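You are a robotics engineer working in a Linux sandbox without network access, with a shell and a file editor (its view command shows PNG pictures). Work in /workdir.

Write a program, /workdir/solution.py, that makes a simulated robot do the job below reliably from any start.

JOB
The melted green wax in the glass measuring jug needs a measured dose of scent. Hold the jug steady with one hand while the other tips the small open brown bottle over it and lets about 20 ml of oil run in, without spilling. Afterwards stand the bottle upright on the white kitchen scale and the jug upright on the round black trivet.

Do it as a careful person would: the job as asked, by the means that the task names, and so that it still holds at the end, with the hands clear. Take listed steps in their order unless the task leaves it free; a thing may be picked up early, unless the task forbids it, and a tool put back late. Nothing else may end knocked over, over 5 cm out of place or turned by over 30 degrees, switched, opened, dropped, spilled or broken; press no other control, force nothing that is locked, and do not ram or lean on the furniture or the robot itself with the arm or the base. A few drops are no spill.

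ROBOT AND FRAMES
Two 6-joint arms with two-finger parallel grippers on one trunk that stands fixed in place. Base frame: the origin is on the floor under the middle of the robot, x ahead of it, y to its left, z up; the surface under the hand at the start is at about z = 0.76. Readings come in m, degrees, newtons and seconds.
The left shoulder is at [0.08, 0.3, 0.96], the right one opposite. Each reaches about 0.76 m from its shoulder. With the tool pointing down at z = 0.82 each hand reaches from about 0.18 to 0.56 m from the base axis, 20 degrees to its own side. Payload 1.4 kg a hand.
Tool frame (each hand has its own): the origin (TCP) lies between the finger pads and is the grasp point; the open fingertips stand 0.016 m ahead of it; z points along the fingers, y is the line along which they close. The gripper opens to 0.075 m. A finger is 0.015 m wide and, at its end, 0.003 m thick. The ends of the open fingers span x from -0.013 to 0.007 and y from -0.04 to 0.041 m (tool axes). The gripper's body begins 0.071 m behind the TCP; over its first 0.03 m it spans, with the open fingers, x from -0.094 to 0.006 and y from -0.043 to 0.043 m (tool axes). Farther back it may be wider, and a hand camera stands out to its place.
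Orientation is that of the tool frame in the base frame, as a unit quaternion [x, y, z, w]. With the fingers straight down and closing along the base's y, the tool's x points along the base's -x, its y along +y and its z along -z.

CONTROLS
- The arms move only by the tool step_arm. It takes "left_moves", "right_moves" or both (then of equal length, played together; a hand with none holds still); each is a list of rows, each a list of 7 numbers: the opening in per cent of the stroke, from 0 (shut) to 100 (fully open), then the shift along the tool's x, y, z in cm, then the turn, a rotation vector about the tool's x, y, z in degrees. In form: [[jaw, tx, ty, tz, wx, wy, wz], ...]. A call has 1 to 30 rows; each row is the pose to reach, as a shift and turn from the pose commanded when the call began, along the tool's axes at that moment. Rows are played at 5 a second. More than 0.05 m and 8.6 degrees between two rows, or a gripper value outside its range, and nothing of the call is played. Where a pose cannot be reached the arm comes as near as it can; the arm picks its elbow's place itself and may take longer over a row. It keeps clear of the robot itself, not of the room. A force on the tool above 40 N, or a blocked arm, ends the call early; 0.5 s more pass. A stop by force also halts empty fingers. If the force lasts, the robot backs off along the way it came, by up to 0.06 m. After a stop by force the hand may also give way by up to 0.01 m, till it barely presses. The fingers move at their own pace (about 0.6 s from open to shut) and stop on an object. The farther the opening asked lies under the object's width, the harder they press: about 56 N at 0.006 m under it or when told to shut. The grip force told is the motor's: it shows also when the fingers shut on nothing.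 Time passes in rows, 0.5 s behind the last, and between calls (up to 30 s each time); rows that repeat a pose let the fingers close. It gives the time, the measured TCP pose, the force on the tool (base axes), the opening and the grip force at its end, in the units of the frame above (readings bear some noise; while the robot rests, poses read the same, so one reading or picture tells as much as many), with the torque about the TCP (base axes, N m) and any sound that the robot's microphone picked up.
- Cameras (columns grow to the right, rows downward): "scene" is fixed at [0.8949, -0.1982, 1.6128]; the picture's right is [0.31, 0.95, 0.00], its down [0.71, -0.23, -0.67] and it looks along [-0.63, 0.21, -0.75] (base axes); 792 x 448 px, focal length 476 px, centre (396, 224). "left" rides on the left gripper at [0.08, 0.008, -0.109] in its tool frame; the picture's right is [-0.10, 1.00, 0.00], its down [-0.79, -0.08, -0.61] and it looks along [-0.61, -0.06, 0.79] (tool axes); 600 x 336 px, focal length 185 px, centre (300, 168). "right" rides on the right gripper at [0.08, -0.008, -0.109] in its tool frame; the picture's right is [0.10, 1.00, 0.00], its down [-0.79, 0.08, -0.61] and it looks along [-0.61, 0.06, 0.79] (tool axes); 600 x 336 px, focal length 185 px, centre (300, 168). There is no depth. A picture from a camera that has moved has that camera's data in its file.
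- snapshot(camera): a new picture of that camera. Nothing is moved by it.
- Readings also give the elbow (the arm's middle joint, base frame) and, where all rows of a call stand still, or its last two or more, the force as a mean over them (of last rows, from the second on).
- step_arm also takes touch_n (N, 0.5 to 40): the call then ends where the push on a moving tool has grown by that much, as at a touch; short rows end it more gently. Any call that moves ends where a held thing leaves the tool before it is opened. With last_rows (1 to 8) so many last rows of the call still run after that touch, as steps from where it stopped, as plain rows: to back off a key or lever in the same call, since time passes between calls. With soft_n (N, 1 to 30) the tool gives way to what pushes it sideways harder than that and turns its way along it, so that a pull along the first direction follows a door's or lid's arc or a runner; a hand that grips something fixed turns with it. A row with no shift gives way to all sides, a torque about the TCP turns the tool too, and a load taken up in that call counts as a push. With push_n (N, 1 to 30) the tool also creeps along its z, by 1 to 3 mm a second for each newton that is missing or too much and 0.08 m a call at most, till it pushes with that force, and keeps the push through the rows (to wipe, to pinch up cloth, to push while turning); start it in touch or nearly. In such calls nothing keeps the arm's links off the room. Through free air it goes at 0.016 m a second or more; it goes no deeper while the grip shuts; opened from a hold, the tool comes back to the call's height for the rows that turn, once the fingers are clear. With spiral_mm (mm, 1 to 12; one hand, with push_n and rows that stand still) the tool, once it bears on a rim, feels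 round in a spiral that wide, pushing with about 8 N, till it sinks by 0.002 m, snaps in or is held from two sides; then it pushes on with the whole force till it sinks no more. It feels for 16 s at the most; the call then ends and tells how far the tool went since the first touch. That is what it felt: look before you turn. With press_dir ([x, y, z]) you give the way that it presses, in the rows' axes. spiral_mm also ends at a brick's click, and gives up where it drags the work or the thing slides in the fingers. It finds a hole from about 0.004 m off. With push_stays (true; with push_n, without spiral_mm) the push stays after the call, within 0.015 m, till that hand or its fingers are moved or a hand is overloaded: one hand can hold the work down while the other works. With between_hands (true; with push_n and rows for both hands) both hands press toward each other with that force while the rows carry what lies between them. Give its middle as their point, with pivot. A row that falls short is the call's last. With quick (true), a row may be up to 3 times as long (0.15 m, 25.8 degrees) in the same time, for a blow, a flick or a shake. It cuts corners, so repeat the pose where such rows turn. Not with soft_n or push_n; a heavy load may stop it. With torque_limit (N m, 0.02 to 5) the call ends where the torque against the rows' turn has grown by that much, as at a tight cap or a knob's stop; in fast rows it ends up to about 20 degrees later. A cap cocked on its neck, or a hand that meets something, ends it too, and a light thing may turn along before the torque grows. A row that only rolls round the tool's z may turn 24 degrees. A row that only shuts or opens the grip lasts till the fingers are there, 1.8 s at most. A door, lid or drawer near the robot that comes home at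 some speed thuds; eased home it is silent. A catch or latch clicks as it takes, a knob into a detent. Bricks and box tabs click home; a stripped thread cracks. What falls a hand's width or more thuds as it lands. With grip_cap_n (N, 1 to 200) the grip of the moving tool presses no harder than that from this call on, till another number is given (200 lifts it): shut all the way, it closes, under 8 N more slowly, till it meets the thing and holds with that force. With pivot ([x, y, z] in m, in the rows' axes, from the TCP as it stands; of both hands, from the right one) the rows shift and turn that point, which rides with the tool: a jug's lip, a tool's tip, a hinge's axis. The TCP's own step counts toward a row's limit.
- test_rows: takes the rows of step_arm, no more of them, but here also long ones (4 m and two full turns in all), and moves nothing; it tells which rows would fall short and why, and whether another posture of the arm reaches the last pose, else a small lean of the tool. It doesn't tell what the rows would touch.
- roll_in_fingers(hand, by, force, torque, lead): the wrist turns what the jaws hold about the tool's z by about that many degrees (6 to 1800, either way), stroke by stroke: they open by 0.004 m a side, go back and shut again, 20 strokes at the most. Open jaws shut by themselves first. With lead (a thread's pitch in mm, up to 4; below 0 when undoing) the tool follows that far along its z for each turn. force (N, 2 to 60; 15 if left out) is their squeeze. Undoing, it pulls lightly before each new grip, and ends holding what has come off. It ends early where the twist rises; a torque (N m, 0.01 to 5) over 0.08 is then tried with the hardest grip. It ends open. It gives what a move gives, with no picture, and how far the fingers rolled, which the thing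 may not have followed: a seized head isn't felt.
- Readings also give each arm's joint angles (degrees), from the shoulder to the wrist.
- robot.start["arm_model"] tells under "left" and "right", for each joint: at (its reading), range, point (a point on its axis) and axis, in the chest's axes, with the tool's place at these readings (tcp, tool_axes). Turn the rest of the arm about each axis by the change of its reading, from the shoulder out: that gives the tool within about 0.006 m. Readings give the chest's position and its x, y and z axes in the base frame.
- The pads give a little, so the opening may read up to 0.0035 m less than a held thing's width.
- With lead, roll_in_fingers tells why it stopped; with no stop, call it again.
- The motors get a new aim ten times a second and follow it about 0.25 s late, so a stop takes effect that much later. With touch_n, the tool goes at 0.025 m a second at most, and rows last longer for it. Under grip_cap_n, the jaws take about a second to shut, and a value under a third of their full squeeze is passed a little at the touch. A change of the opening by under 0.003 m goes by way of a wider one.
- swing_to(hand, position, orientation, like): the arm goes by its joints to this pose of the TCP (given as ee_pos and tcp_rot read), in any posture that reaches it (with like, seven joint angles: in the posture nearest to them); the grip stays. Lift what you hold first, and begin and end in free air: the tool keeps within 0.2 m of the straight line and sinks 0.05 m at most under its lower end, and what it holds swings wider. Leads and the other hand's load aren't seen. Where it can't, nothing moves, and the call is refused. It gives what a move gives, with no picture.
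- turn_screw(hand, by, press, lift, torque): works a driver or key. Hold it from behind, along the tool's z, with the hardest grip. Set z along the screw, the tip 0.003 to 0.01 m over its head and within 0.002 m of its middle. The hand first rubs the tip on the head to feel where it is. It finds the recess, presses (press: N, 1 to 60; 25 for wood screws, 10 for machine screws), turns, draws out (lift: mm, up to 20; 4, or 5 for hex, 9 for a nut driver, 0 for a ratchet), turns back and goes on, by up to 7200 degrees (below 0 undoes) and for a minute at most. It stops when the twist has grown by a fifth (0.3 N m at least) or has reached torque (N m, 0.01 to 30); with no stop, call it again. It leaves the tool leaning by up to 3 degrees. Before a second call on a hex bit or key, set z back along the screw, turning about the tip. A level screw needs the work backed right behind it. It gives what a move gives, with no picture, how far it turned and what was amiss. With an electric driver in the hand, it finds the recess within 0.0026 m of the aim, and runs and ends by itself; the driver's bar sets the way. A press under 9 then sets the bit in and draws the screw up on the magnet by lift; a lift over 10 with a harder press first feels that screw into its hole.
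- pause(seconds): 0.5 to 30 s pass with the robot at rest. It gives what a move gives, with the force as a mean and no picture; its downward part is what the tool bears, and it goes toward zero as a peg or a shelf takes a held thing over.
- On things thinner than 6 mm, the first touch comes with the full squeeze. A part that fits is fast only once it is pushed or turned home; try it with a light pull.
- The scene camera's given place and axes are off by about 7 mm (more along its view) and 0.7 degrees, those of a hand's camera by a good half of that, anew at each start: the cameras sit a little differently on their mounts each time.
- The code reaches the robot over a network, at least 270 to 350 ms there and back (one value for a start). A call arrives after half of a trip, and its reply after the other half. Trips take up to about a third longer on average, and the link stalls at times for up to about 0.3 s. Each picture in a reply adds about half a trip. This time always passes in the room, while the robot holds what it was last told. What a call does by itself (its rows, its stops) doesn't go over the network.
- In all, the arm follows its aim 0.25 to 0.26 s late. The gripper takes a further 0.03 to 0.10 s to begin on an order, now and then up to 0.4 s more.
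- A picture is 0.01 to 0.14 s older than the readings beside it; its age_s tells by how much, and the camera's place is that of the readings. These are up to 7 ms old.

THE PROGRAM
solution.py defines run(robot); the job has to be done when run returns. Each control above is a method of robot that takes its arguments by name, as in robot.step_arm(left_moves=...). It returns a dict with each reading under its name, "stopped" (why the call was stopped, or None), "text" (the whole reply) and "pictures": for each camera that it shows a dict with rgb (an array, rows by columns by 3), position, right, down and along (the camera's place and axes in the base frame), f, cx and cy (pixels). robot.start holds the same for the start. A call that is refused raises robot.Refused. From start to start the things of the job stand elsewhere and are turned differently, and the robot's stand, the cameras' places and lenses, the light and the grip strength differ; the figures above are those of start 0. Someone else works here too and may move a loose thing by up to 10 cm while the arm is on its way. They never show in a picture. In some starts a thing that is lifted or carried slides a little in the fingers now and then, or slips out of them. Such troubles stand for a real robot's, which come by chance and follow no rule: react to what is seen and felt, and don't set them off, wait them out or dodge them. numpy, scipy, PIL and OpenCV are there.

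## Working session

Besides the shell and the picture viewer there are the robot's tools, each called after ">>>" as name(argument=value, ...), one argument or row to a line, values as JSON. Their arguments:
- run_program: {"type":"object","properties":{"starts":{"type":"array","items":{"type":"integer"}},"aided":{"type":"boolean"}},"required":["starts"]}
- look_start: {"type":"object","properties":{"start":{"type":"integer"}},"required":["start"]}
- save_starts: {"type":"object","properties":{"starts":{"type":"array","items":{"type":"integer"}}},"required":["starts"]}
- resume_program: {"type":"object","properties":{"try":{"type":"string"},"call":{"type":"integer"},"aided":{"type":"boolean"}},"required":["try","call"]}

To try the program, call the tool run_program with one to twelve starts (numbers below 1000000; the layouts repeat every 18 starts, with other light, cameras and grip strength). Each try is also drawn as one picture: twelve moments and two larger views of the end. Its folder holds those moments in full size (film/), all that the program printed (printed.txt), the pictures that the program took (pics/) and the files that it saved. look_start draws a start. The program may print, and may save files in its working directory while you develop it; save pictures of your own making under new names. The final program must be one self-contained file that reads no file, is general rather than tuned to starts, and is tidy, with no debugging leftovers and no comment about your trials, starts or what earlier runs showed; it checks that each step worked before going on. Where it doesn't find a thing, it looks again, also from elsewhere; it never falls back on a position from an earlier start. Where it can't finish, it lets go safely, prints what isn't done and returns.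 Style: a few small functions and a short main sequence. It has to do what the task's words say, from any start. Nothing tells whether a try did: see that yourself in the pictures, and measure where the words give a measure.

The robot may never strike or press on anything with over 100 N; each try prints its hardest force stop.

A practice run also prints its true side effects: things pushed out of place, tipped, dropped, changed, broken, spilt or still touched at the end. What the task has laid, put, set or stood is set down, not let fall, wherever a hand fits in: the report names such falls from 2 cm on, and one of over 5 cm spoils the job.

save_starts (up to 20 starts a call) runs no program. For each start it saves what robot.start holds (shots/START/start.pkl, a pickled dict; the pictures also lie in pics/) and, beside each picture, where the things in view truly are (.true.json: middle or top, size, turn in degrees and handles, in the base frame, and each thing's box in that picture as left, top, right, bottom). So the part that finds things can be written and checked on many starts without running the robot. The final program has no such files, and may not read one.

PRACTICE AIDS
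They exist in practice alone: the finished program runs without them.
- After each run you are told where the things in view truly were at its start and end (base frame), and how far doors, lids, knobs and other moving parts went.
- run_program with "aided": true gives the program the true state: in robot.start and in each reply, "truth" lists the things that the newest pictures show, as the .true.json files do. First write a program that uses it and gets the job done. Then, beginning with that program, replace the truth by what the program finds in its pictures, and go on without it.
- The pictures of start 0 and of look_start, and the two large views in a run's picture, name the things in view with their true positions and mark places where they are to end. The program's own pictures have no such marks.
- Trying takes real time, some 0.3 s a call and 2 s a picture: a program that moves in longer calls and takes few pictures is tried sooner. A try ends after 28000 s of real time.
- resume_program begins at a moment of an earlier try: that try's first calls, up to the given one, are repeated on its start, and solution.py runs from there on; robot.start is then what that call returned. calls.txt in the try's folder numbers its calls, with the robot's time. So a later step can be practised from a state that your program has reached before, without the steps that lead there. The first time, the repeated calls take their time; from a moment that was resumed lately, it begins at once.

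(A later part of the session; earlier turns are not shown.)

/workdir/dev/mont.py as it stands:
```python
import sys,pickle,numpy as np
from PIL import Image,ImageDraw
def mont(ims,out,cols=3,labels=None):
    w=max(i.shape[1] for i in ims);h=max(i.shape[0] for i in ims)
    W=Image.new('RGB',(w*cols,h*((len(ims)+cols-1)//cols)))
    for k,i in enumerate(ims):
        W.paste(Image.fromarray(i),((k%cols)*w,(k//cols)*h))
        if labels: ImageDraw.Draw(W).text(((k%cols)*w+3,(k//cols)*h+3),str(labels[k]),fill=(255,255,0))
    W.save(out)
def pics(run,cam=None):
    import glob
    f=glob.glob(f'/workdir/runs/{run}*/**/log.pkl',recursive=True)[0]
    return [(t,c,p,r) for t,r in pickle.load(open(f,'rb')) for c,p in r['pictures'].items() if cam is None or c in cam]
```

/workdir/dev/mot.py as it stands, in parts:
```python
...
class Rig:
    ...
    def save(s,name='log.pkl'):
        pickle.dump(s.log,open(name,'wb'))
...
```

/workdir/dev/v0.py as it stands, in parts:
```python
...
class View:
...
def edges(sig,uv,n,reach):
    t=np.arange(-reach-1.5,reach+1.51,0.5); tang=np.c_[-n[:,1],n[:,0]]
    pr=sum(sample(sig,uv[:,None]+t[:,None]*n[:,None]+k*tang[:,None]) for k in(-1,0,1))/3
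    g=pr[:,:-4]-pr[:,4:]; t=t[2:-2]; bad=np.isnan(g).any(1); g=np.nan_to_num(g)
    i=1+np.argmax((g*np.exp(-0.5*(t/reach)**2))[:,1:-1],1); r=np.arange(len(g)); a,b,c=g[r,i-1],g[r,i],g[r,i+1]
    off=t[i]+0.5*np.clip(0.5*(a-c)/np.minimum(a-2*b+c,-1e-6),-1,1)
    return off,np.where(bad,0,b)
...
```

```bash
cd /workdir; cat dev/v0.py dev/cal.py dev/pourplan.py; ls runs/007_start9; cat runs/007_start9/printed.txt; python -c "
import sys; sys.path.insert(0,'dev')
from mont import *
for r in ['007_start9','007_start15']:
    P=[p for p in pics(r,['left','right']) if p[0]!='start']
    mont([p[2]['rgb'] for p in P],f'/tmp/{r}.png',3,[p[0] for p in P])
"
```

```text
import numpy as np, cv2
from scipy.optimize import least_squares
from scipy.spatial.transform import Rotation as Rot
def rings(*profile,n=72):
    t=np.linspace(0,2*np.pi,n,endpoint=False)
    return np.vstack([np.c_[r*np.cos(t),r*np.sin(t),np.full(n,z)] for r,z in profile])
class View:
    def __init__(s,p):
        s.rgb=p['rgb'].astype(np.float32); s.at=np.array(p['position'],float)
        s.axes=np.array([p['right'],p['down'],p['along']],float); s.f=p['f']; s.centre=np.array([p['cx'],p['cy']])-0.5
        s.log=np.log(s.rgb+8)
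    def project(s,X):
        Y=(X-s.at)@s.axes.T
        return Y[...,:2]/np.maximum(Y[...,2:],1e-3)*s.f+s.centre
def sample(im,uv):
    sh=uv.shape[:-1]; uv=uv.reshape(-1,sh[-1],2).astype(np.float32)
    from scipy.ndimage import map_coordinates
    return map_coordinates(im,[uv[...,1],uv[...,0]],order=1,cval=np.nan).reshape(sh)
def outline(v,parts,spacing=2.):
    """points on the silhouette of convex parts: (part index, weights) -> 3D pts, picture normals"""
    hulls=[];out=[]
    for X in parts:
        uv=v.project(X); i=cv2.convexHull(uv.astype(np.float32),returnPoints=False)[:,0]; i=np.r_[i,i[0]]
        s=np.r_[0,np.cumsum(np.linalg.norm(np.diff(uv[i],axis=0),axis=1))]
        t=np.linspace(0,s[-1],int(np.clip(s[-1]/spacing,12,200)),endpoint=False)
        P=np.stack([np.interp(t,s,X[i,k]) for k in range(3)],1); u=v.project(P)
        d=np.roll(u,-1,0)-np.roll(u,1,0); n=np.c_[d[:,1],-d[:,0]]; n/=np.linalg.norm(n,axis=1,keepdims=True)+1e-9
        n*=np.sign(((u-u.mean(0))*n).sum())
        out.append((P,u,n)); hulls.append(uv[i].astype(np.float32))
    Ps=[];ns=[]
    for k,(P,u,n) in enumerate(out):
        keep=np.array([all(cv2.pointPolygonTest(h,(float(a),float(b)),True)<-1 for j,h in enumerate(hulls) if j!=k) for a,b in u+n*0.0])
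        Ps.append(P[keep]);ns.append(n[keep])
    return np.vstack(Ps),np.vstack(ns)
def edges(sig,uv,n,reach):
    t=np.arange(-reach-1.5,reach+1.51,0.5); tang=np.c_[-n[:,1],n[:,0]]
    pr=sum(sample(sig,uv[:,None]+t[:,None]*n[:,None]+k*tang[:,None]) for k in(-1,0,1))/3
    g=pr[:,:-4]-pr[:,4:]; t=t[2:-2]; bad=np.isnan(g).any(1); g=np.nan_to_num(g)
    i=1+np.argmax((g*np.exp(-0.5*(t/reach)**2))[:,1:-1],1); r=np.arange(len(g)); a,b,c=g[r,i-1],g[r,i],g[r,i+1]
    off=t[i]+0.5*np.clip(0.5*(a-c)/np.minimum(a-2*b+c,-1e-6),-1,1)
    return off,np.where(bad,0,b)
WAX=[rings((0.040,0.042))]
TRIVET=[rings((0.073,0.018),(0.075,0.015),(0.075,0.012),(0.073,0.0095))]
SCALE=[np.vstack([rings((0.018,0.018),(0.018,0.009),n=24)+[a*0.067,b*0.092,0] for a in(1,-1) for b in(1,-1)])]
BOTTLE=[rings((0.018,0),(0.021,0.004),(0.021,0.075),(0.019,0.082),(0.012,0.096),n=36),rings((0.0105,0.096),(0.0105,0.113),n=36)]
def sigs(v):
    L=v.log
    return dict(wax=-L[...,0],trivet=-L.mean(2),scale=v.rgb[...,2]/100,bottle=-L[...,2])
from v0 import *
from kin import Rz
from mont import *
import sys
def placed(T):
    o={}
    for t in T:
        if 'centre' not in t or t.get('tilt',0)>0: continue
        c=np.array([*t['centre'][:2],0.76]); R=Rz(t.get('yaw',0))
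        if t['name']=='glass measuring jug': o['wax']=(c+0.02*R[:,0],R,WAX)
        if t['name']=='trivet': o['trivet']=(c,R,TRIVET)
        if t['name']=='kitchen scale': o['scale']=(c,R,SCALE)
        if t['name']=='fragrance oil bottle': o['bottle']=(c,R,BOTTLE)
    return o
if __name__=='__main__':
    S=pickle.load(open('/tmp/S.pkl','rb'))
    # wax radius / height / axis offset from the scene pictures
    def gather(x):
        o=[]
        for p,T in S:
            v=View(p); t=T['glass measuring jug']; R=Rz(t['yaw']); c=np.array([*t['centre'][:2],0.76])
            U=rings((1,0)); f=lambda x,U=U,R=R,c=c,v=v: v.project(U*x[0]+[0,0,x[1]]+c+x[2]*R[:,0])
            u=f(x); d=np.roll(u,-1,0)-np.roll(u,1,0); n=np.c_[d[:,1],-d[:,0]]; n/=np.linalg.norm(n,axis=1,keepdims=True); n*=np.sign(((u-u.mean(0))*n).sum())
            off,w=edges(sigs(v)['wax'],u,n,3); m=(w>0.6)&(n[:,1]<-0.1)
            o.append((f,u+off[:,None]*n,n,m))
        return o
    x=np.array([.04,.042,.02])
    for k in range(3):
        o=gather(x); x=least_squares(lambda x:np.concatenate([((f(x)-u)*n).sum(1)[m] for f,u,n,m in o]),x,loss='soft_l1',f_scale=.3,x_scale=.001).x; print(x)
    print(np.round([np.median(((f(x)-u)*n).sum(1)[m]) if m.any() else 9 for f,u,n,m in o],1))
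    P={t:(p,r) for t,c,p,r in pics('003',['right'])}; ims=[]
    for tag in ('bot2','bot3','bot4'):
        p,r=P[tag]; v=View(p); c,R,parts=placed(r['truth'])['bottle']; sg=sigs(v)['bottle']; x=np.zeros(6)
        for reach in (10,6,3,2,2):
            Q=Rot.from_rotvec(x[3:]).as_matrix(); Pw,n=outline(v,[X@Q.T+c+x[:3] for X in parts]); L=(Pw-c-x[:3])@Q
            u=v.project(Pw); off,w=edges(sg,u,n,reach); tg=u+off[:,None]*n; w=np.clip(w/.4,0,1)
            x=least_squares(lambda x:np.r_[w*((v.project(Rot.from_rotvec(x[3:]).apply(L)+c+x[:3])-tg)*n).sum(1),x[3:]*20],x,loss='cauchy',f_scale=.7,x_scale=[.001]*3+[.01]*3).x
        print(tag,np.round(x[:3]*1000,1),np.round(np.degrees(x[3:]),1))
        im=cv2.resize(p['rgb'][80:260,240:360],None,fx=4,fy=4,interpolation=cv2.INTER_CUBIC)
        for a in v.project(Rot.from_rotvec(x[3:]).apply(L)+c+x[:3]): cv2.circle(im,tuple(((a+.5-[240,80])*4).astype(int).tolist()),1,(0,255,255),-1)
        ims.append(im)
    mont(ims,'/tmp/a.png',3)
from kin import *
np.set_printoptions(precision=3,suppress=True,linewidth=200)
st=pickle.load(open('/workdir/shots/0/start.pkl','rb'))
M=Model(st,'right')
def pourpose(lip,hd,spin,th,a=60,L=0.058):
    d=Rz(hd+spin)[:,0]; T=Rot.from_rotvec(np.cross([0,0,1],d)*np.radians(th)).as_matrix()
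    return lip-T@(np.array([0,0,L])+0.009*d),T@att(hd,a)
if __name__=='__main__':
  for a in (60,):
   for J in [(0.413,0.156),(0.40,0.05),(0.45,0.0),(0.35,0.0),(0.52,0.07)]:
    print(J)
    for spin in (0,30,45,60,75,90):
        row=[]
        for hd in range(-20,80,10):
            ms=[];q=None
            for th in (0,30,60,90):
                lip=np.array([*J,0.89+max(0,60-th)/60*0.09])-0.015*Rz(hd+spin)[:,0]
                q,m=M.ik(*pourpose(lip,hd,spin,th,a),q); ms.append(m)
            row.append(int(min(ms)))
        print('  spin',spin,row)
calls.txt
film
film.png
log.pkl
pics
printed.txt
solution.py
```

View /tmp/007_start9.png

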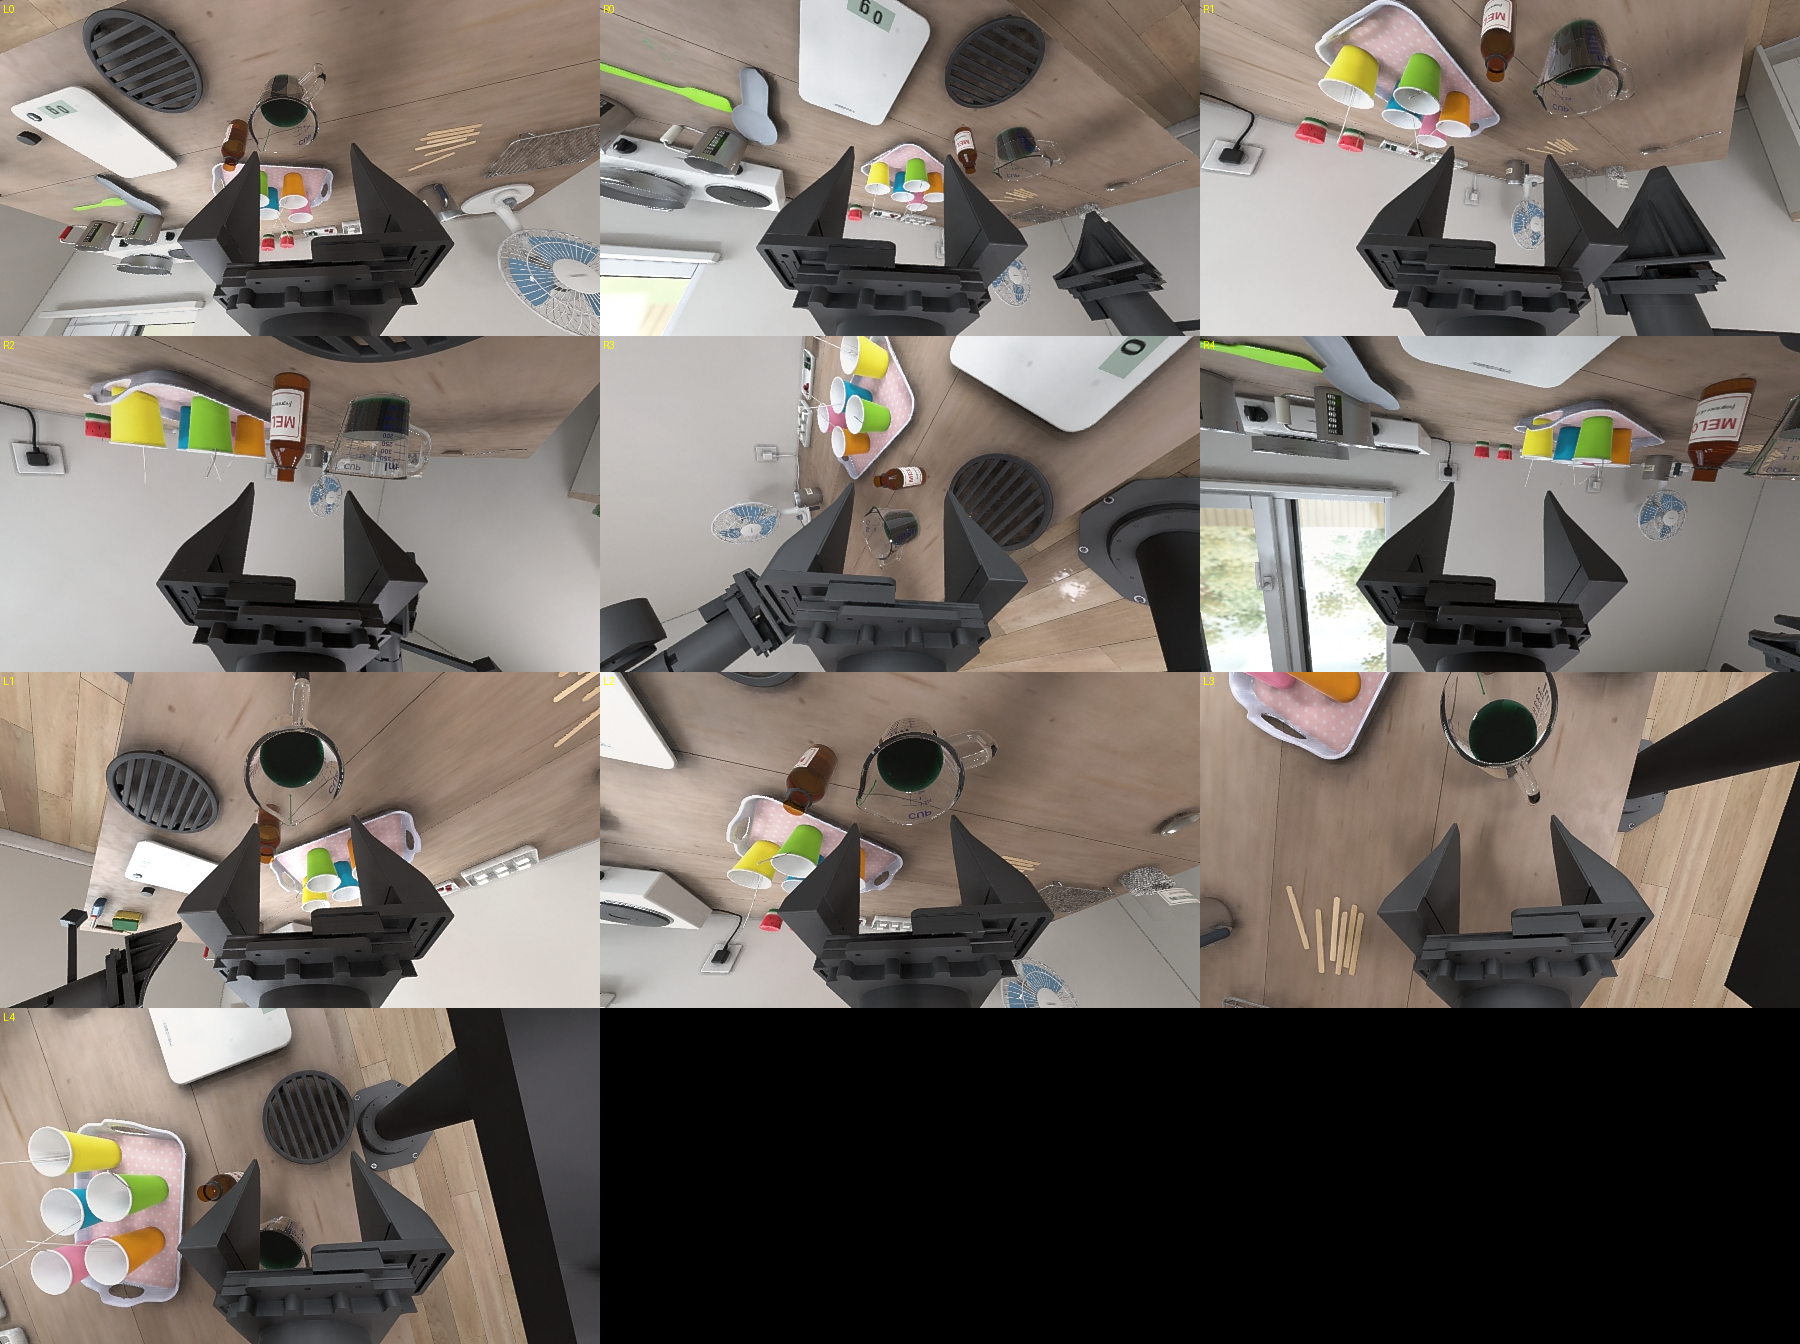

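View /tmp/007_start15.png

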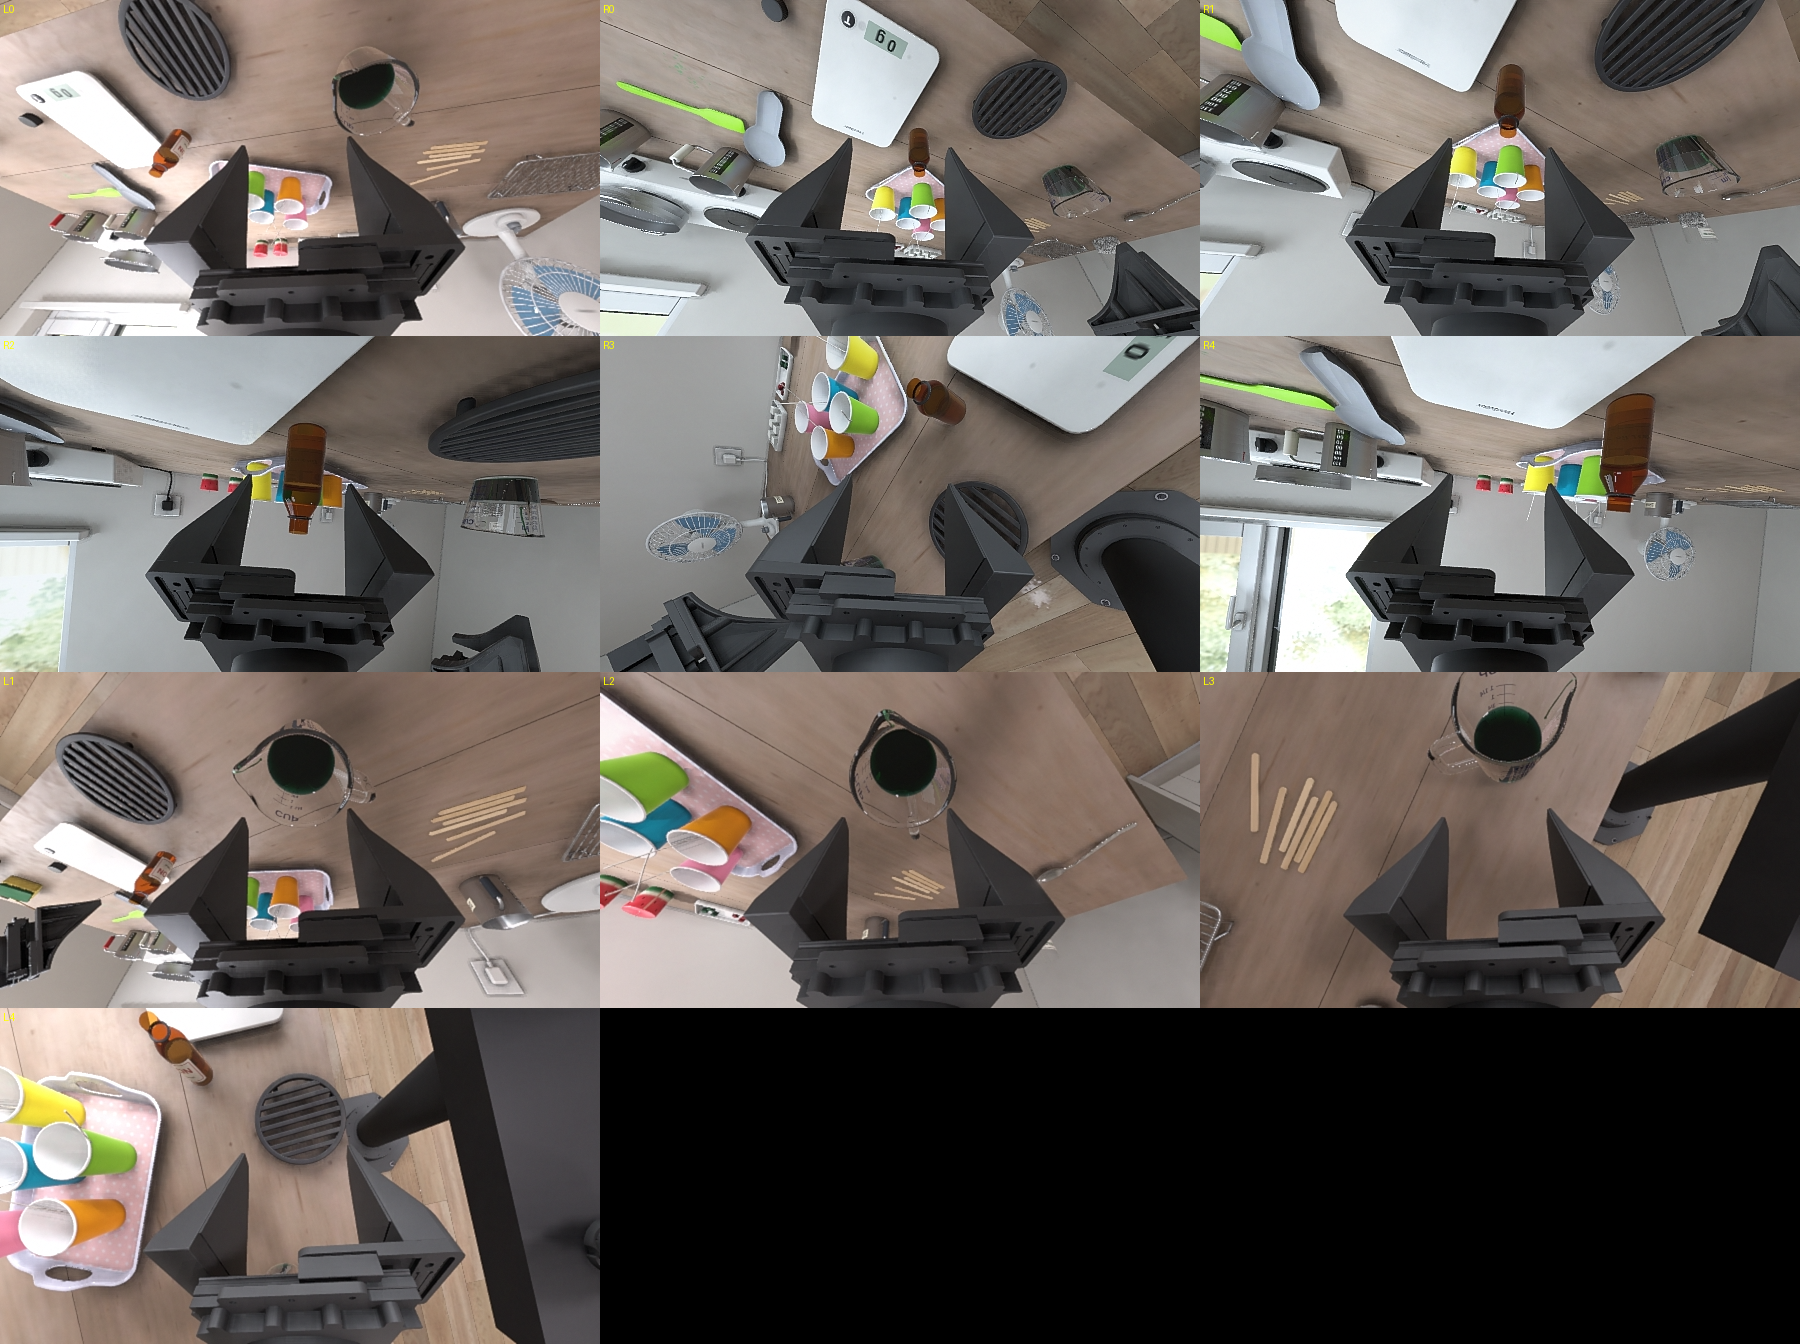

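```bash
cd /workdir; cat > /tmp/c.py <<'E'
import sys; sys.path.insert(0,'dev')
from mont import *; from kin import *
np.set_printoptions(precision=1,suppress=True,linewidth=200)
for k in list(range(0,20))+[27,33]:
    s=pickle.load(open(f'shots/{k}/start.pkl','rb')); o=[]
    for h in('left','right'):
        p=s['pictures'][h]; R=Rot.from_quat(s[h+'_tcp_rot']).as_matrix()
        A=np.array([p['right'],p['down'],p['along']])@R
        o+=[1000*R.T@(np.array(p['position'])-s[h+'_ee_pos']),A[2]*100,round(p['f'],1),p['cx'],p['cy']]
    print(k,*o)
E
python /tmp/c.py; python - <<'E'
import sys; sys.path.insert(0,'/workdir/dev')
from mont import *
ims=[pickle.load(open(f'/workdir/shots/{k}/start.pkl','rb'))['pictures']['left']['rgb'][110:,120:480] for k in [0,1,2,3,9,15,18,19,20,21,27,33]]
mont(ims,'/tmp/a.png',6,[0,1,2,3,9,15,18,19,20,21,27,33])
E
```

```text
0 [  81.9    7.2 -108.8] [-60.8  -6.   79.2] 185.3 300.0 168.0 [  78.8   -9.3 -109.8] [-60.8   6.   79.2] 185.3 300.0 168.0
1 [  79.     6.9 -109. ] [-60.8  -6.   79.1] 185.3 300.0 168.0 [  79.8   -7.1 -109.7] [-60.9   6.   79.1] 185.3 300.0 168.0
2 [  81.7    8.7 -109.2] [-61.   -5.8  79. ] 185.3 300.0 168.0 [  80.5   -9.3 -109.9] [-61.   6.  79.] 185.3 300.0 168.0
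3 [  78.7    6.5 -109.1] [-60.8  -6.   79.2] 185.3 300.0 168.0 [  79.7   -5.8 -109.7] [-60.9   5.8  79.1] 185.3 300.0 168.0
4 [  81.2    8.7 -109.2] [-60.9  -6.   79.1] 185.3 300.0 168.0 [  80.6   -8.8 -109.7] [-60.9   6.   79.1] 185.3 300.0 168.0
5 [  79.5    9.1 -109.1] [-61.1  -5.8  78.9] 185.3 300.0 168.0 [  81.3   -7.9 -110.1] [-61.    5.9  79. ] 185.3 300.0 168.0
6 [  81.6    8.5 -109.2] [-60.9  -5.8  79.1] 185.3 300.0 168.0 [  80.4   -9.2 -110. ] [-60.9   6.   79.1] 185.3 300.0 168.0
7 [  79.7    6.6 -109.3] [-60.9  -5.9  79.1] 185.3 300.0 168.0 [  79.    -7.  -109.7] [-61.    5.9  79. ] 185.3 300.0 168.0
8 [  79.9    9.3 -109.1] [-61.2  -6.   78.9] 185.3 300.0 168.0 [  81.3   -8.2 -109.8] [-61.2   6.   78.8] 185.3 300.0 168.0
9 [  78.6    6.9 -109. ] [-60.9  -6.   79.1] 185.3 300.0 168.0 [  79.7   -6.4 -109.9] [-61.    5.9  79.1] 185.3 300.0 168.0
10 [  81.2    6.4 -109.2] [-60.9  -5.9  79.1] 185.3 300.0 168.0 [  79.1   -8.3 -109.7] [-60.9   6.   79.1] 185.3 300.0 168.0
11 [  82.5    6.6 -107.7] [-61.   -5.8  79.1] 185.3 300.0 168.0 [  79.    -8.1 -109.8] [-60.8   6.2  79.2] 185.3 300.0 168.0
12 [  81.4    7.6 -109.2] [-60.8  -6.   79.1] 185.3 300.0 168.0 [  79.5   -9.  -109.8] [-60.9   5.9  79.1] 185.3 300.0 168.0
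13 [  81.5    7.2 -109. ] [-61.1  -6.1  78.9] 185.3 300.0 168.0 [  78.9   -8.7 -110. ] [-61.    5.9  79. ] 185.3 300.0 168.0
14 [  81.6    8.8 -108.9] [-60.8  -6.2  79.1] 185.3 300.0 168.0 [  80.3   -9.1 -109.8] [-60.8   6.1  79.2] 185.3 300.0 168.0
15 [  79.3    6.7 -108.9] [-60.9  -6.   79.1] 185.3 300.0 168.0 [  79.5   -7.  -109.8] [-61.    5.9  79. ] 185.3 300.0 168.0
16 [  80.8    8.8 -109.1] [-60.9  -5.8  79.1] 185.3 300.0 168.0 [  81.1   -8.8 -110.1] [-60.9   6.   79.1] 185.3 300.0 168.0
17 [  81.4    8.  -109.2] [-60.9  -6.1  79.1] 185.3 300.0 168.0 [  80.    -9.  -109.6] [-60.9   5.7  79.1] 185.3 300.0 168.0
18 [  80.2    9.2 -109. ] [-60.8  -5.9  79.2] 185.3 300.0 168.0 [  81.6   -8.5 -109.9] [-60.9   6.   79.1] 185.3 300.0 168.0
19 [  79.3    6.7 -109.3] [-60.8  -6.   79.1] 185.3 300.0 168.0 [  79.2   -6.6 -109.9] [-60.9   6.1  79.1] 185.3 300.0 168.0
27 [  81.5    7.6 -108.8] [-60.9  -6.1  79.1] 185.3 300.0 168.0 [  79.6   -8.6 -109.8] [-60.8   5.8  79.2] 185.3 300.0 168.0
33 [  81.5    9.  -109.4] [-60.9  -6.1  79.1] 185.3 300.0 168.0 [  80.8   -9.1 -109.7] [-61.    6.1  79. ] 185.3 300.0 168.0
```

View /tmp/a.png

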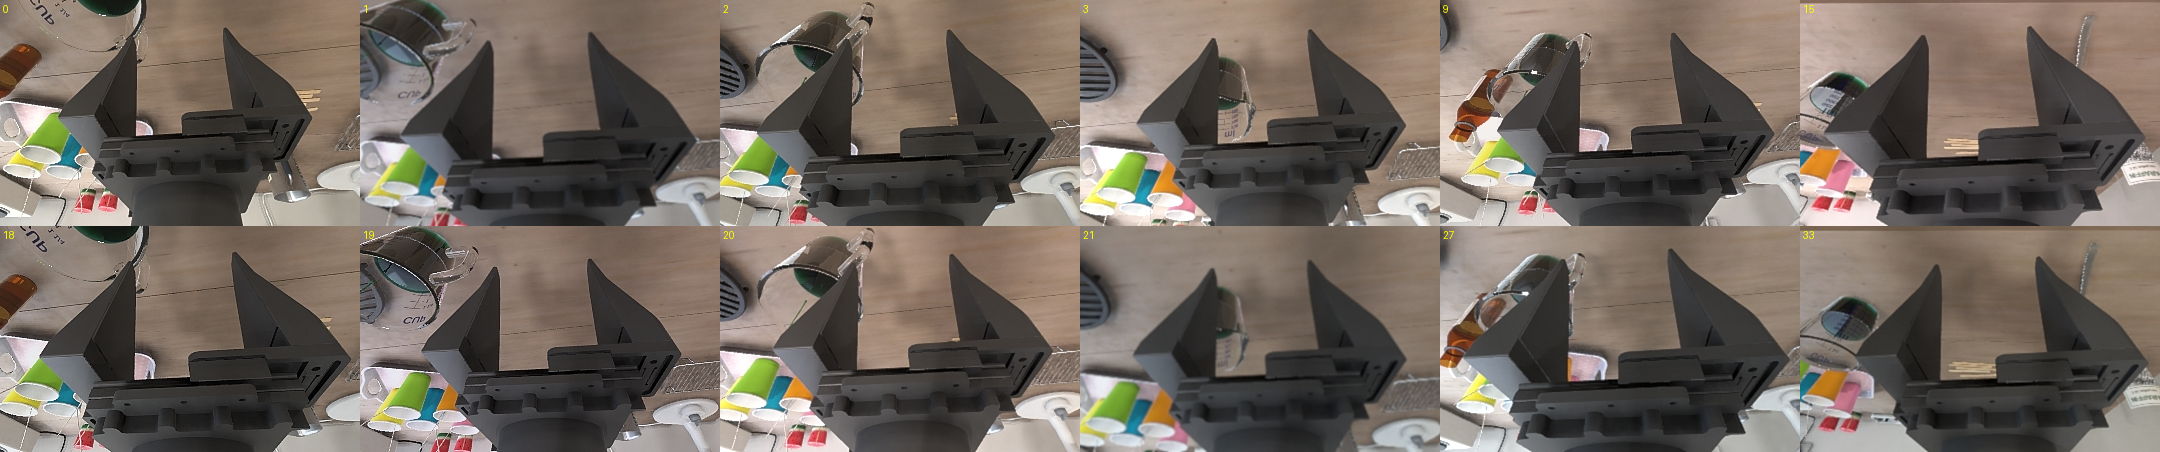

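```bash
cd /workdir
python - <<'E'
import sys; sys.path.insert(0,'/workdir/dev')
from mont import *
import cv2
P={t:p for t,c,p,r in pics('007_start9',['left','right'])}
im=P['L3']['rgb'][135:275,165:465].astype(np.float32)
im=(255*(im/255)**0.6).astype(np.uint8)
im=cv2.resize(im,None,fx=5,fy=5,interpolation=cv2.INTER_CUBIC)
Image.fromarray(im).save('/tmp/a.png')
s=pickle.load(open('shots/0/start.pkl','rb'))
print(s['arm_model']['left']); print(s.keys())
E
```

```text
{'at': [-0.31, 26.61, 0.0, 93.17, 59.9, 89.62, -0.28], 'range': [[-148.0, 173.0], [-88.0, 118.0], [0.0, 0.0], [2.0, 175.0], [-88.0, 88.0], [2.0, 178.0], [-118.0, 118.0]], 'point': [[0.06, 0.3, -0.0409], [0.08, 0.3001, 0.0], [0.08, 0.3001, 0.0], [0.1983, 0.3007, 0.236], [0.4407, 0.302, 0.1664], [0.4806, 0.3023, 0.0926], [0.4413, 0.3018, 0.0571]], 'axis': [[0.0, 0.0, -1.0], [-0.0054, 1.0, 0.0], [0.0, 0.0, 0.0], [-0.0054, 1.0, 0.0], [-0.0054, 1.0, 0.0], [1.0, 0.0054, 0.0054], [-0.0055, 0.0066, 1.0]], 'slides': [False, False, False, False, False, False, False], 'tcp': [0.398, 0.3009, -0.0741], 'tool_axes': [[-1.0, -0.0005, -0.0055], [-0.0004, 1.0, -0.0066], [0.0055, -0.0066, -1.0]]}
dict_keys(['stopped', 'text', 'time_s', 'left_ee_pos', 'left_tcp_rot', 'left_force', 'left_wrist_torque', 'left_grip_width', 'left_grasp_force', 'left_joint angles', 'left_elbow', 'right_ee_pos', 'right_tcp_rot', 'right_force', 'right_wrist_torque', 'right_grip_width', 'right_grasp_force', 'right_joint angles', 'right_elbow', 'chest position', 'chest axes', 'pictures', 'arm_model'])
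```

View /tmp/a.png

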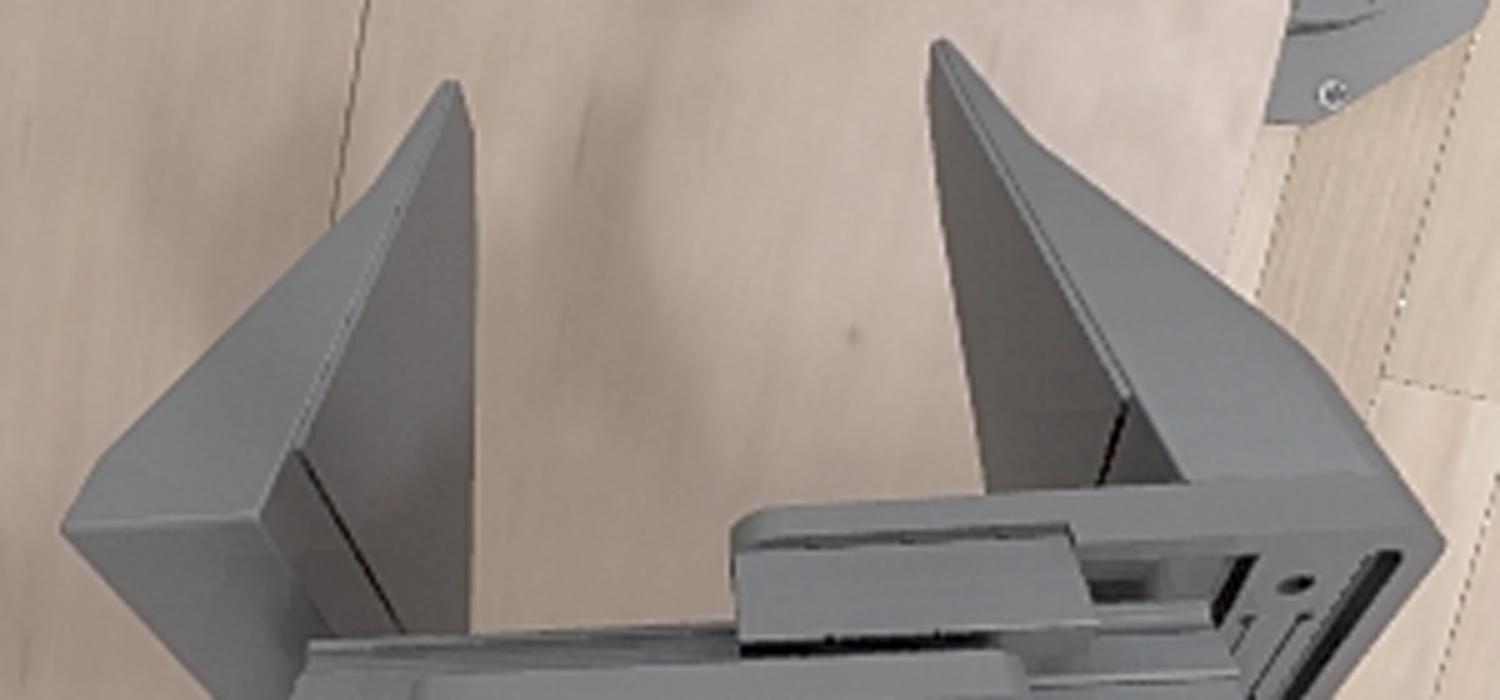

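```bash
cd /workdir; cat > dev/fing.py <<'E'
from v0 import *
from mont import *
from scipy.sparse import lil_matrix
np.set_printoptions(precision=4,suppress=True,linewidth=200)
D=[]
for k in range(36):
    s=pickle.load(open(f'/workdir/shots/{k}/start.pkl','rb'))
    for h in('left','right'):
        v=View(s['pictures'][h]); R=Rot.from_quat(s[h+'_tcp_rot']).as_matrix()
        v.at=R.T@(v.at-s[h+'_ee_pos']); v.axes=v.axes@R; v.h=h; v.k=k; v.w=s[h+'_grip_width']; D.append(v)
# vertices of +y finger: inner low, inner corner, tip inner, tip outer, outer kink, outer kink2
V=np.array([[-0.03,0.0375,-0.03],[-0.005,0.0375,0.014],[0.005,0.0375,0.016],[0.005,0.040,0.016],[0.0,0.047,-0.01],[-0.005,0.07,-0.04]])
def pts(V):
    P=[];T=[]
    for m in(1,-1):
        W=V*[1,m,1]
        for (a,b),n in zip(zip(W,W[1:]),(10,3,1,6,10)):
            t=(np.arange(n)+.5)/n; P.append(a+t[:,None]*(b-a)); T.append(np.tile((b-a)*m,(n,1)))
    return np.vstack(P),np.vstack(T)
def proj(v,x,P):
    Y=(Rot.from_rotvec(x[3:]).inv().apply(P-v.at-x[:3]))@v.axes.T
    return Y[:,:2]/Y[:,2:]*v.f+v.centre
def meas(v,x,V,reach):
    P,T=pts(V); u=proj(v,x,P); d=proj(v,x,P+T*.01)-u; n=np.c_[d[:,1],-d[:,0]]; n/=np.linalg.norm(n,axis=1,keepdims=True)
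    off,w=edges(-v.rgb.mean(2)/100,u,n,reach); return u+off[:,None]*n,n,np.clip(w/.25,0,1)
# hand-picked start from one picture
v=[d for d in D if d.k==9 and d.h=='left'][0]
obs={1:[(362.5,232),(350.5,151),(351.3,143.5),(354,143),(371.5,162.5),(426,204)],-1:[(259,232),(259.2,161),(256.5,152),(254,151.3),(239,172),(184.5,227.5)]}
def r(z):
    W=z.reshape(-1,3); return np.r_[np.concatenate([(proj(v,np.zeros(6),W*[1,m,1])-obs[m]).ravel() for m in(1,-1)]),(W[:3,1]-.0375)*1e3,(z-V.ravel())*50]
V=least_squares(r,V.ravel()).x.reshape(-1,3); print(V)
X=np.zeros((len(D),6))
for it,reach in enumerate((12,8,5,3,2,2,2)):
    M=[meas(v,x,V,reach) for v,x in zip(D,X)]
    def res(v,x,m,P): return np.r_[m[2]*((proj(v,x,P)-m[0])*m[1]).sum(1)/.4,x[:3]/.004,x[3:]/.006]
    if it<3:
        P=pts(V)[0]
        X=np.array([least_squares(lambda x:res(v,x,m,P),x,loss='soft_l1',x_scale=.003).x for v,x,m in zip(D,X,M)])
    else:
        V0=V.copy()
        def f(z):
            W=z[:18].reshape(6,3); P=pts(W)[0]
            return np.r_[np.concatenate([res(v,x,m,P) for v,x,m in zip(D,z[18:].reshape(-1,6),M)]),(W[:3,1]-.0375)*1e5,(W[2:4,2]-.016)*1e5,(W-V0).ravel()*200]
        n=66; S=lil_matrix((n*len(D)+23,18+6*len(D)),dtype=int); S[:,:18]=1
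        for i in range(len(D)): S[n*i:n*i+n,18+6*i:24+6*i]=1
        z=least_squares(f,np.r_[V.ravel(),X.ravel()],jac_sparsity=S,loss='soft_l1',x_scale=.003,max_nfev=25).x
        V=z[:18].reshape(6,3); X=z[18:].reshape(-1,6)
    e=np.array([np.median(np.abs(((proj(v,x,pts(V)[0])-m[0])*m[1]).sum(1))) for v,x,m in zip(D,X,M)])
    print(it,np.median(e),np.sort(e)[-5:],X.mean(0)*1000,X.std(0)*1000)
print(V)
A=np.array([v.axes@x[:3] for v,x in zip(D,X)]); print('cam axes',A.std(0)*1000,np.abs(A).max(0)*1000)
ims=[]
for v,x in list(zip(D,X))[:12]:
    im=cv2.resize(v.rgb[125:245,165:445].astype(np.uint8),None,fx=2,fy=2,interpolation=cv2.INTER_CUBIC)
    for a in proj(v,x,pts(V)[0]): cv2.circle(im,tuple(((a+.5-[165,125])*2).astype(int).tolist()),1,(0,255,255),-1)
    ims.append(im)
mont(ims,'/tmp/a.png',3)
E
cd dev; time python fing.py
```

```text
[[-0.0465  0.0389 -0.0278]
 [-0.0095  0.0385  0.0207]
 [-0.0011  0.0386  0.0203]
 [-0.0161  0.0489  0.0458]
 [-0.0212  0.0586  0.0202]
 [ 0.0022  0.0614 -0.0499]]
0 0.3513702392233796 [0.6907 0.8159 0.8351 1.0054 1.0716] [ -2.7218   0.8829   1.7395   3.5338 -12.9619   5.622 ] [ 3.9806  5.9323  6.0925 22.2582 30.1725 36.6704]
1 0.31355175502711546 [0.5459 0.5511 0.7775 0.8003 1.1925] [ -2.7565   0.5739   1.6244   1.8408 -13.0891   4.4105] [ 3.9029  5.9382  6.1275 23.1044 28.0111 35.6958]
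2 0.3097321186018632 [0.4589 0.4645 0.4816 0.5104 0.8107] [ -2.7927   0.4417   1.6354   1.3918 -12.9162   3.5385] [ 4.001   6.1054  6.0058 23.8273 26.1478 35.7224]
3 0.23590420267205095 [0.404  0.4117 0.4905 0.677  0.7816] [ -3.2497   0.4207   1.2027   1.3651 -12.9477   3.4602] [ 3.7699  6.1659  5.6226 23.8411 26.2046 35.3051]
4 0.10342035605292423 [0.2656 0.2908 0.4002 0.4164 0.6602] [-0.0226 -0.6165  2.528  -2.7055 -2.7563 -2.8572] [ 3.8098  4.1755  5.4911 23.8081 23.2144 11.9298]
5 0.09566218081987932 [0.1987 0.4569 0.4923 0.5017 0.5436] [ 0.1121 -0.7052  3.6255 -3.0181 -2.3228 -3.5292] [ 3.7334  4.6215  5.385  25.7267 21.4141 14.5194]
6 0.08224672253428243 [0.2126 0.3952 0.4328 0.455  0.4589] [ 0.0994 -0.753   1.7772 -3.2379 -2.4699 -3.7776] [ 3.7168  4.8521  5.4375 26.7496 20.8166 16.0849]
[[-0.0509  0.0375 -0.0498]
 [-0.0063  0.0375  0.0161]
 [ 0.0065  0.0375  0.016 ]
 [ 0.0073  0.0395  0.016 ]
 [ 0.0086  0.0436 -0.0132]
 [ 0.0115  0.0554 -0.0494]]
cam axes [4.8867 3.0417 5.8089] [27.5728 10.0474 18.4449]
real	0m52.086s
user	0m50.265s
sys	0m1.320s
```

View /tmp/a.png

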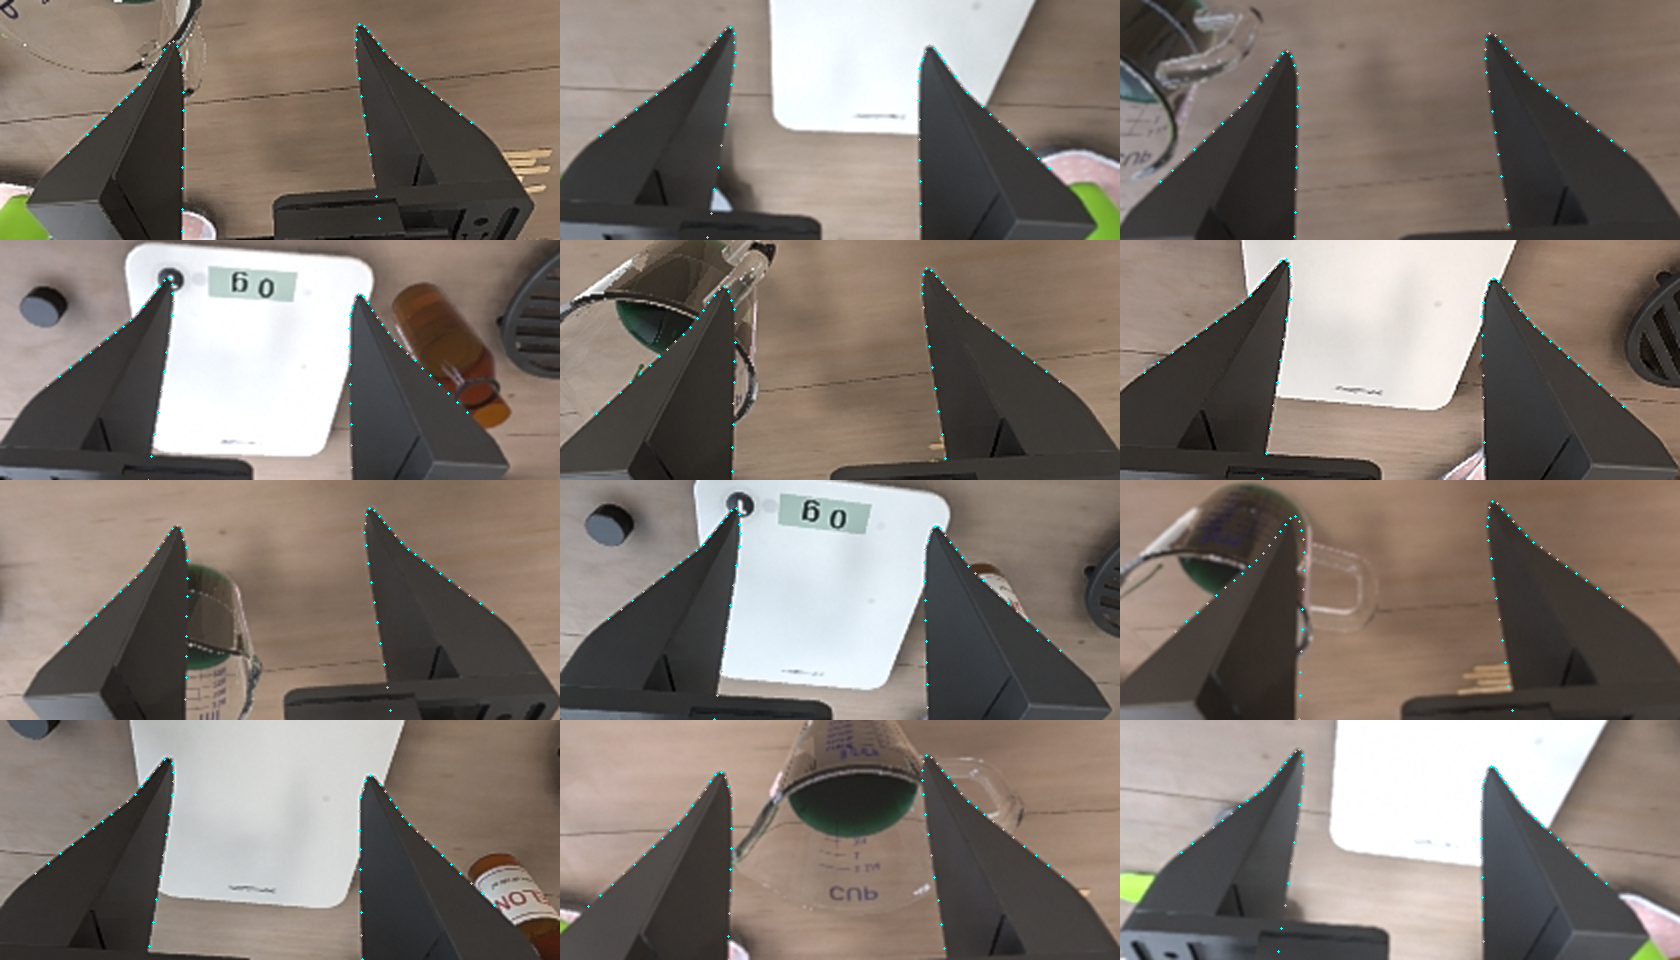

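```bash
cd /workdir/dev; cat > fing2.py <<'E'
src=open('fing.py').read().split('# hand-picked')[0]; exec(src)
V=np.array([[-0.0509,0.0375,-0.0498],[-0.0063,0.0375,0.0161],[0.0065,0.0375,0.016],[0.0073,0.0395,0.016],[0.0086,0.0436,-0.0132],[0.0115,0.0554,-0.0494]])
P=pts(V)[0]
def rho(r): return np.sign(r)*np.sqrt(np.log1p(r*r))
for srot in (1e-5,0.007,0.03):
  X=[];E=[]
  for v in D:
    x=np.zeros(6)
    for reach in (12,8,5,3,2,2):
        m=meas(v,x,V,reach)
        x=least_squares(lambda x:np.r_[rho(m[2]*((proj(v,x,P)-m[0])*m[1]).sum(1)/(.1*reach)),x[:3]/.004,x[3:]/srot],x,x_scale=.003).x
    X.append(np.r_[v.axes@x[:3]*1000,np.degrees(v.axes@x[3:])]); E.append(np.percentile(np.abs(((proj(v,x,P)-m[0])*m[1]).sum(1)),70))
  X=np.array(X); print(srot,np.median(E),np.sort(E)[-6:],'med',np.median(X,0),'mad',1.48*np.median(np.abs(X-np.median(X,0)),0))
  if srot==.007: print(np.round(X[:24],1))
E
time python fing2.py
```

```text
1e-05 0.37512839508978624 [0.6518 0.7657 0.8061 0.8102 0.9263 1.0298] med [ 0.1836 -0.8687  2.2401  0.     -0.     -0.    ] mad [2.5271 2.7724 5.3498 0.     0.     0.    ]
0.007 0.16857508345300115 [0.3485 0.3576 0.3721 0.3741 0.3776 0.4097] med [-0.0018 -0.546   2.4351  0.1198  0.1078 -0.0573] mad [2.4333 2.4069 5.5737 0.2806 0.2553 0.3604]
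[[ 0.6  3.8 -8.4 -0.5  0.5  0.3]
 [ 2.1  0.   0.9  0.2 -0.2 -0.4]
 [ 0.8 -2.7  3.   0.   0.2  0.1]
 [ 1.4 -1.9 -5.3  0.5  0.1  0.1]
 [ 0.3  1.7  4.7  0.3  0.1  0.1]
 [ 1.6  2.1  7.7 -0.2 -0.  -0.2]
 [-1.1 -0.3 -4.9 -0.1  0.3  0.3]
 [-4.  -0.2  1.8  0.2  0.  -0.2]
 [-2.1  3.1  6.2  0.1  0.6  0.2]
 [ 1.1 -2.2  3.5  0.4 -0.  -0.4]
 [ 0.2 -3.4  5.6  0.   0.2 -0. ]
 [-1.2  2.1 -2.6  0.5 -0.3 -0.3]
 [ 0.4 -2.2  8.9  0.8  0.4  0.3]
 [ 2.1 -0.1  9.   0.   0.3 -0.1]
 [-1.5 -1.4  4.6 -0.3  0.2 -0. ]
 [-2.5 -5.4  5.8  0.5 -0.3 -0.3]
 [-3.4 -0.8  0.3  0.8  0.1  0. ]
 [ 0.9  3.   6.   0.1 -0.1 -0.1]
 [-2.8 -2.4 -3.4  0.2  0.1  0.1]
 [-0.7 -4.5 -3.1  0.2 -0.3 -0.4]
 [-1.1 -1.2  3.6  0.2  0.2  0.3]
 [ 3.1 -3.1  2.2  0.3  0.3 -0.4]
 [ 0.7  6.1  5.4  0.1 -0.2 -0.1]
 [ 2.1 -3.  -2.8  0.3 -0.4 -0.4]]
0.03 0.1633213140113403 [0.3314 0.3447 0.3536 0.365  0.3655 0.3675] med [-0.215  -0.5419  2.4354  0.1264  0.1734 -0.0987] mad [2.2741 2.386  5.5146 0.3287 0.3072 0.3984]
real	0m45.783s
user	0m44.804s
sys	0m0.924s
```

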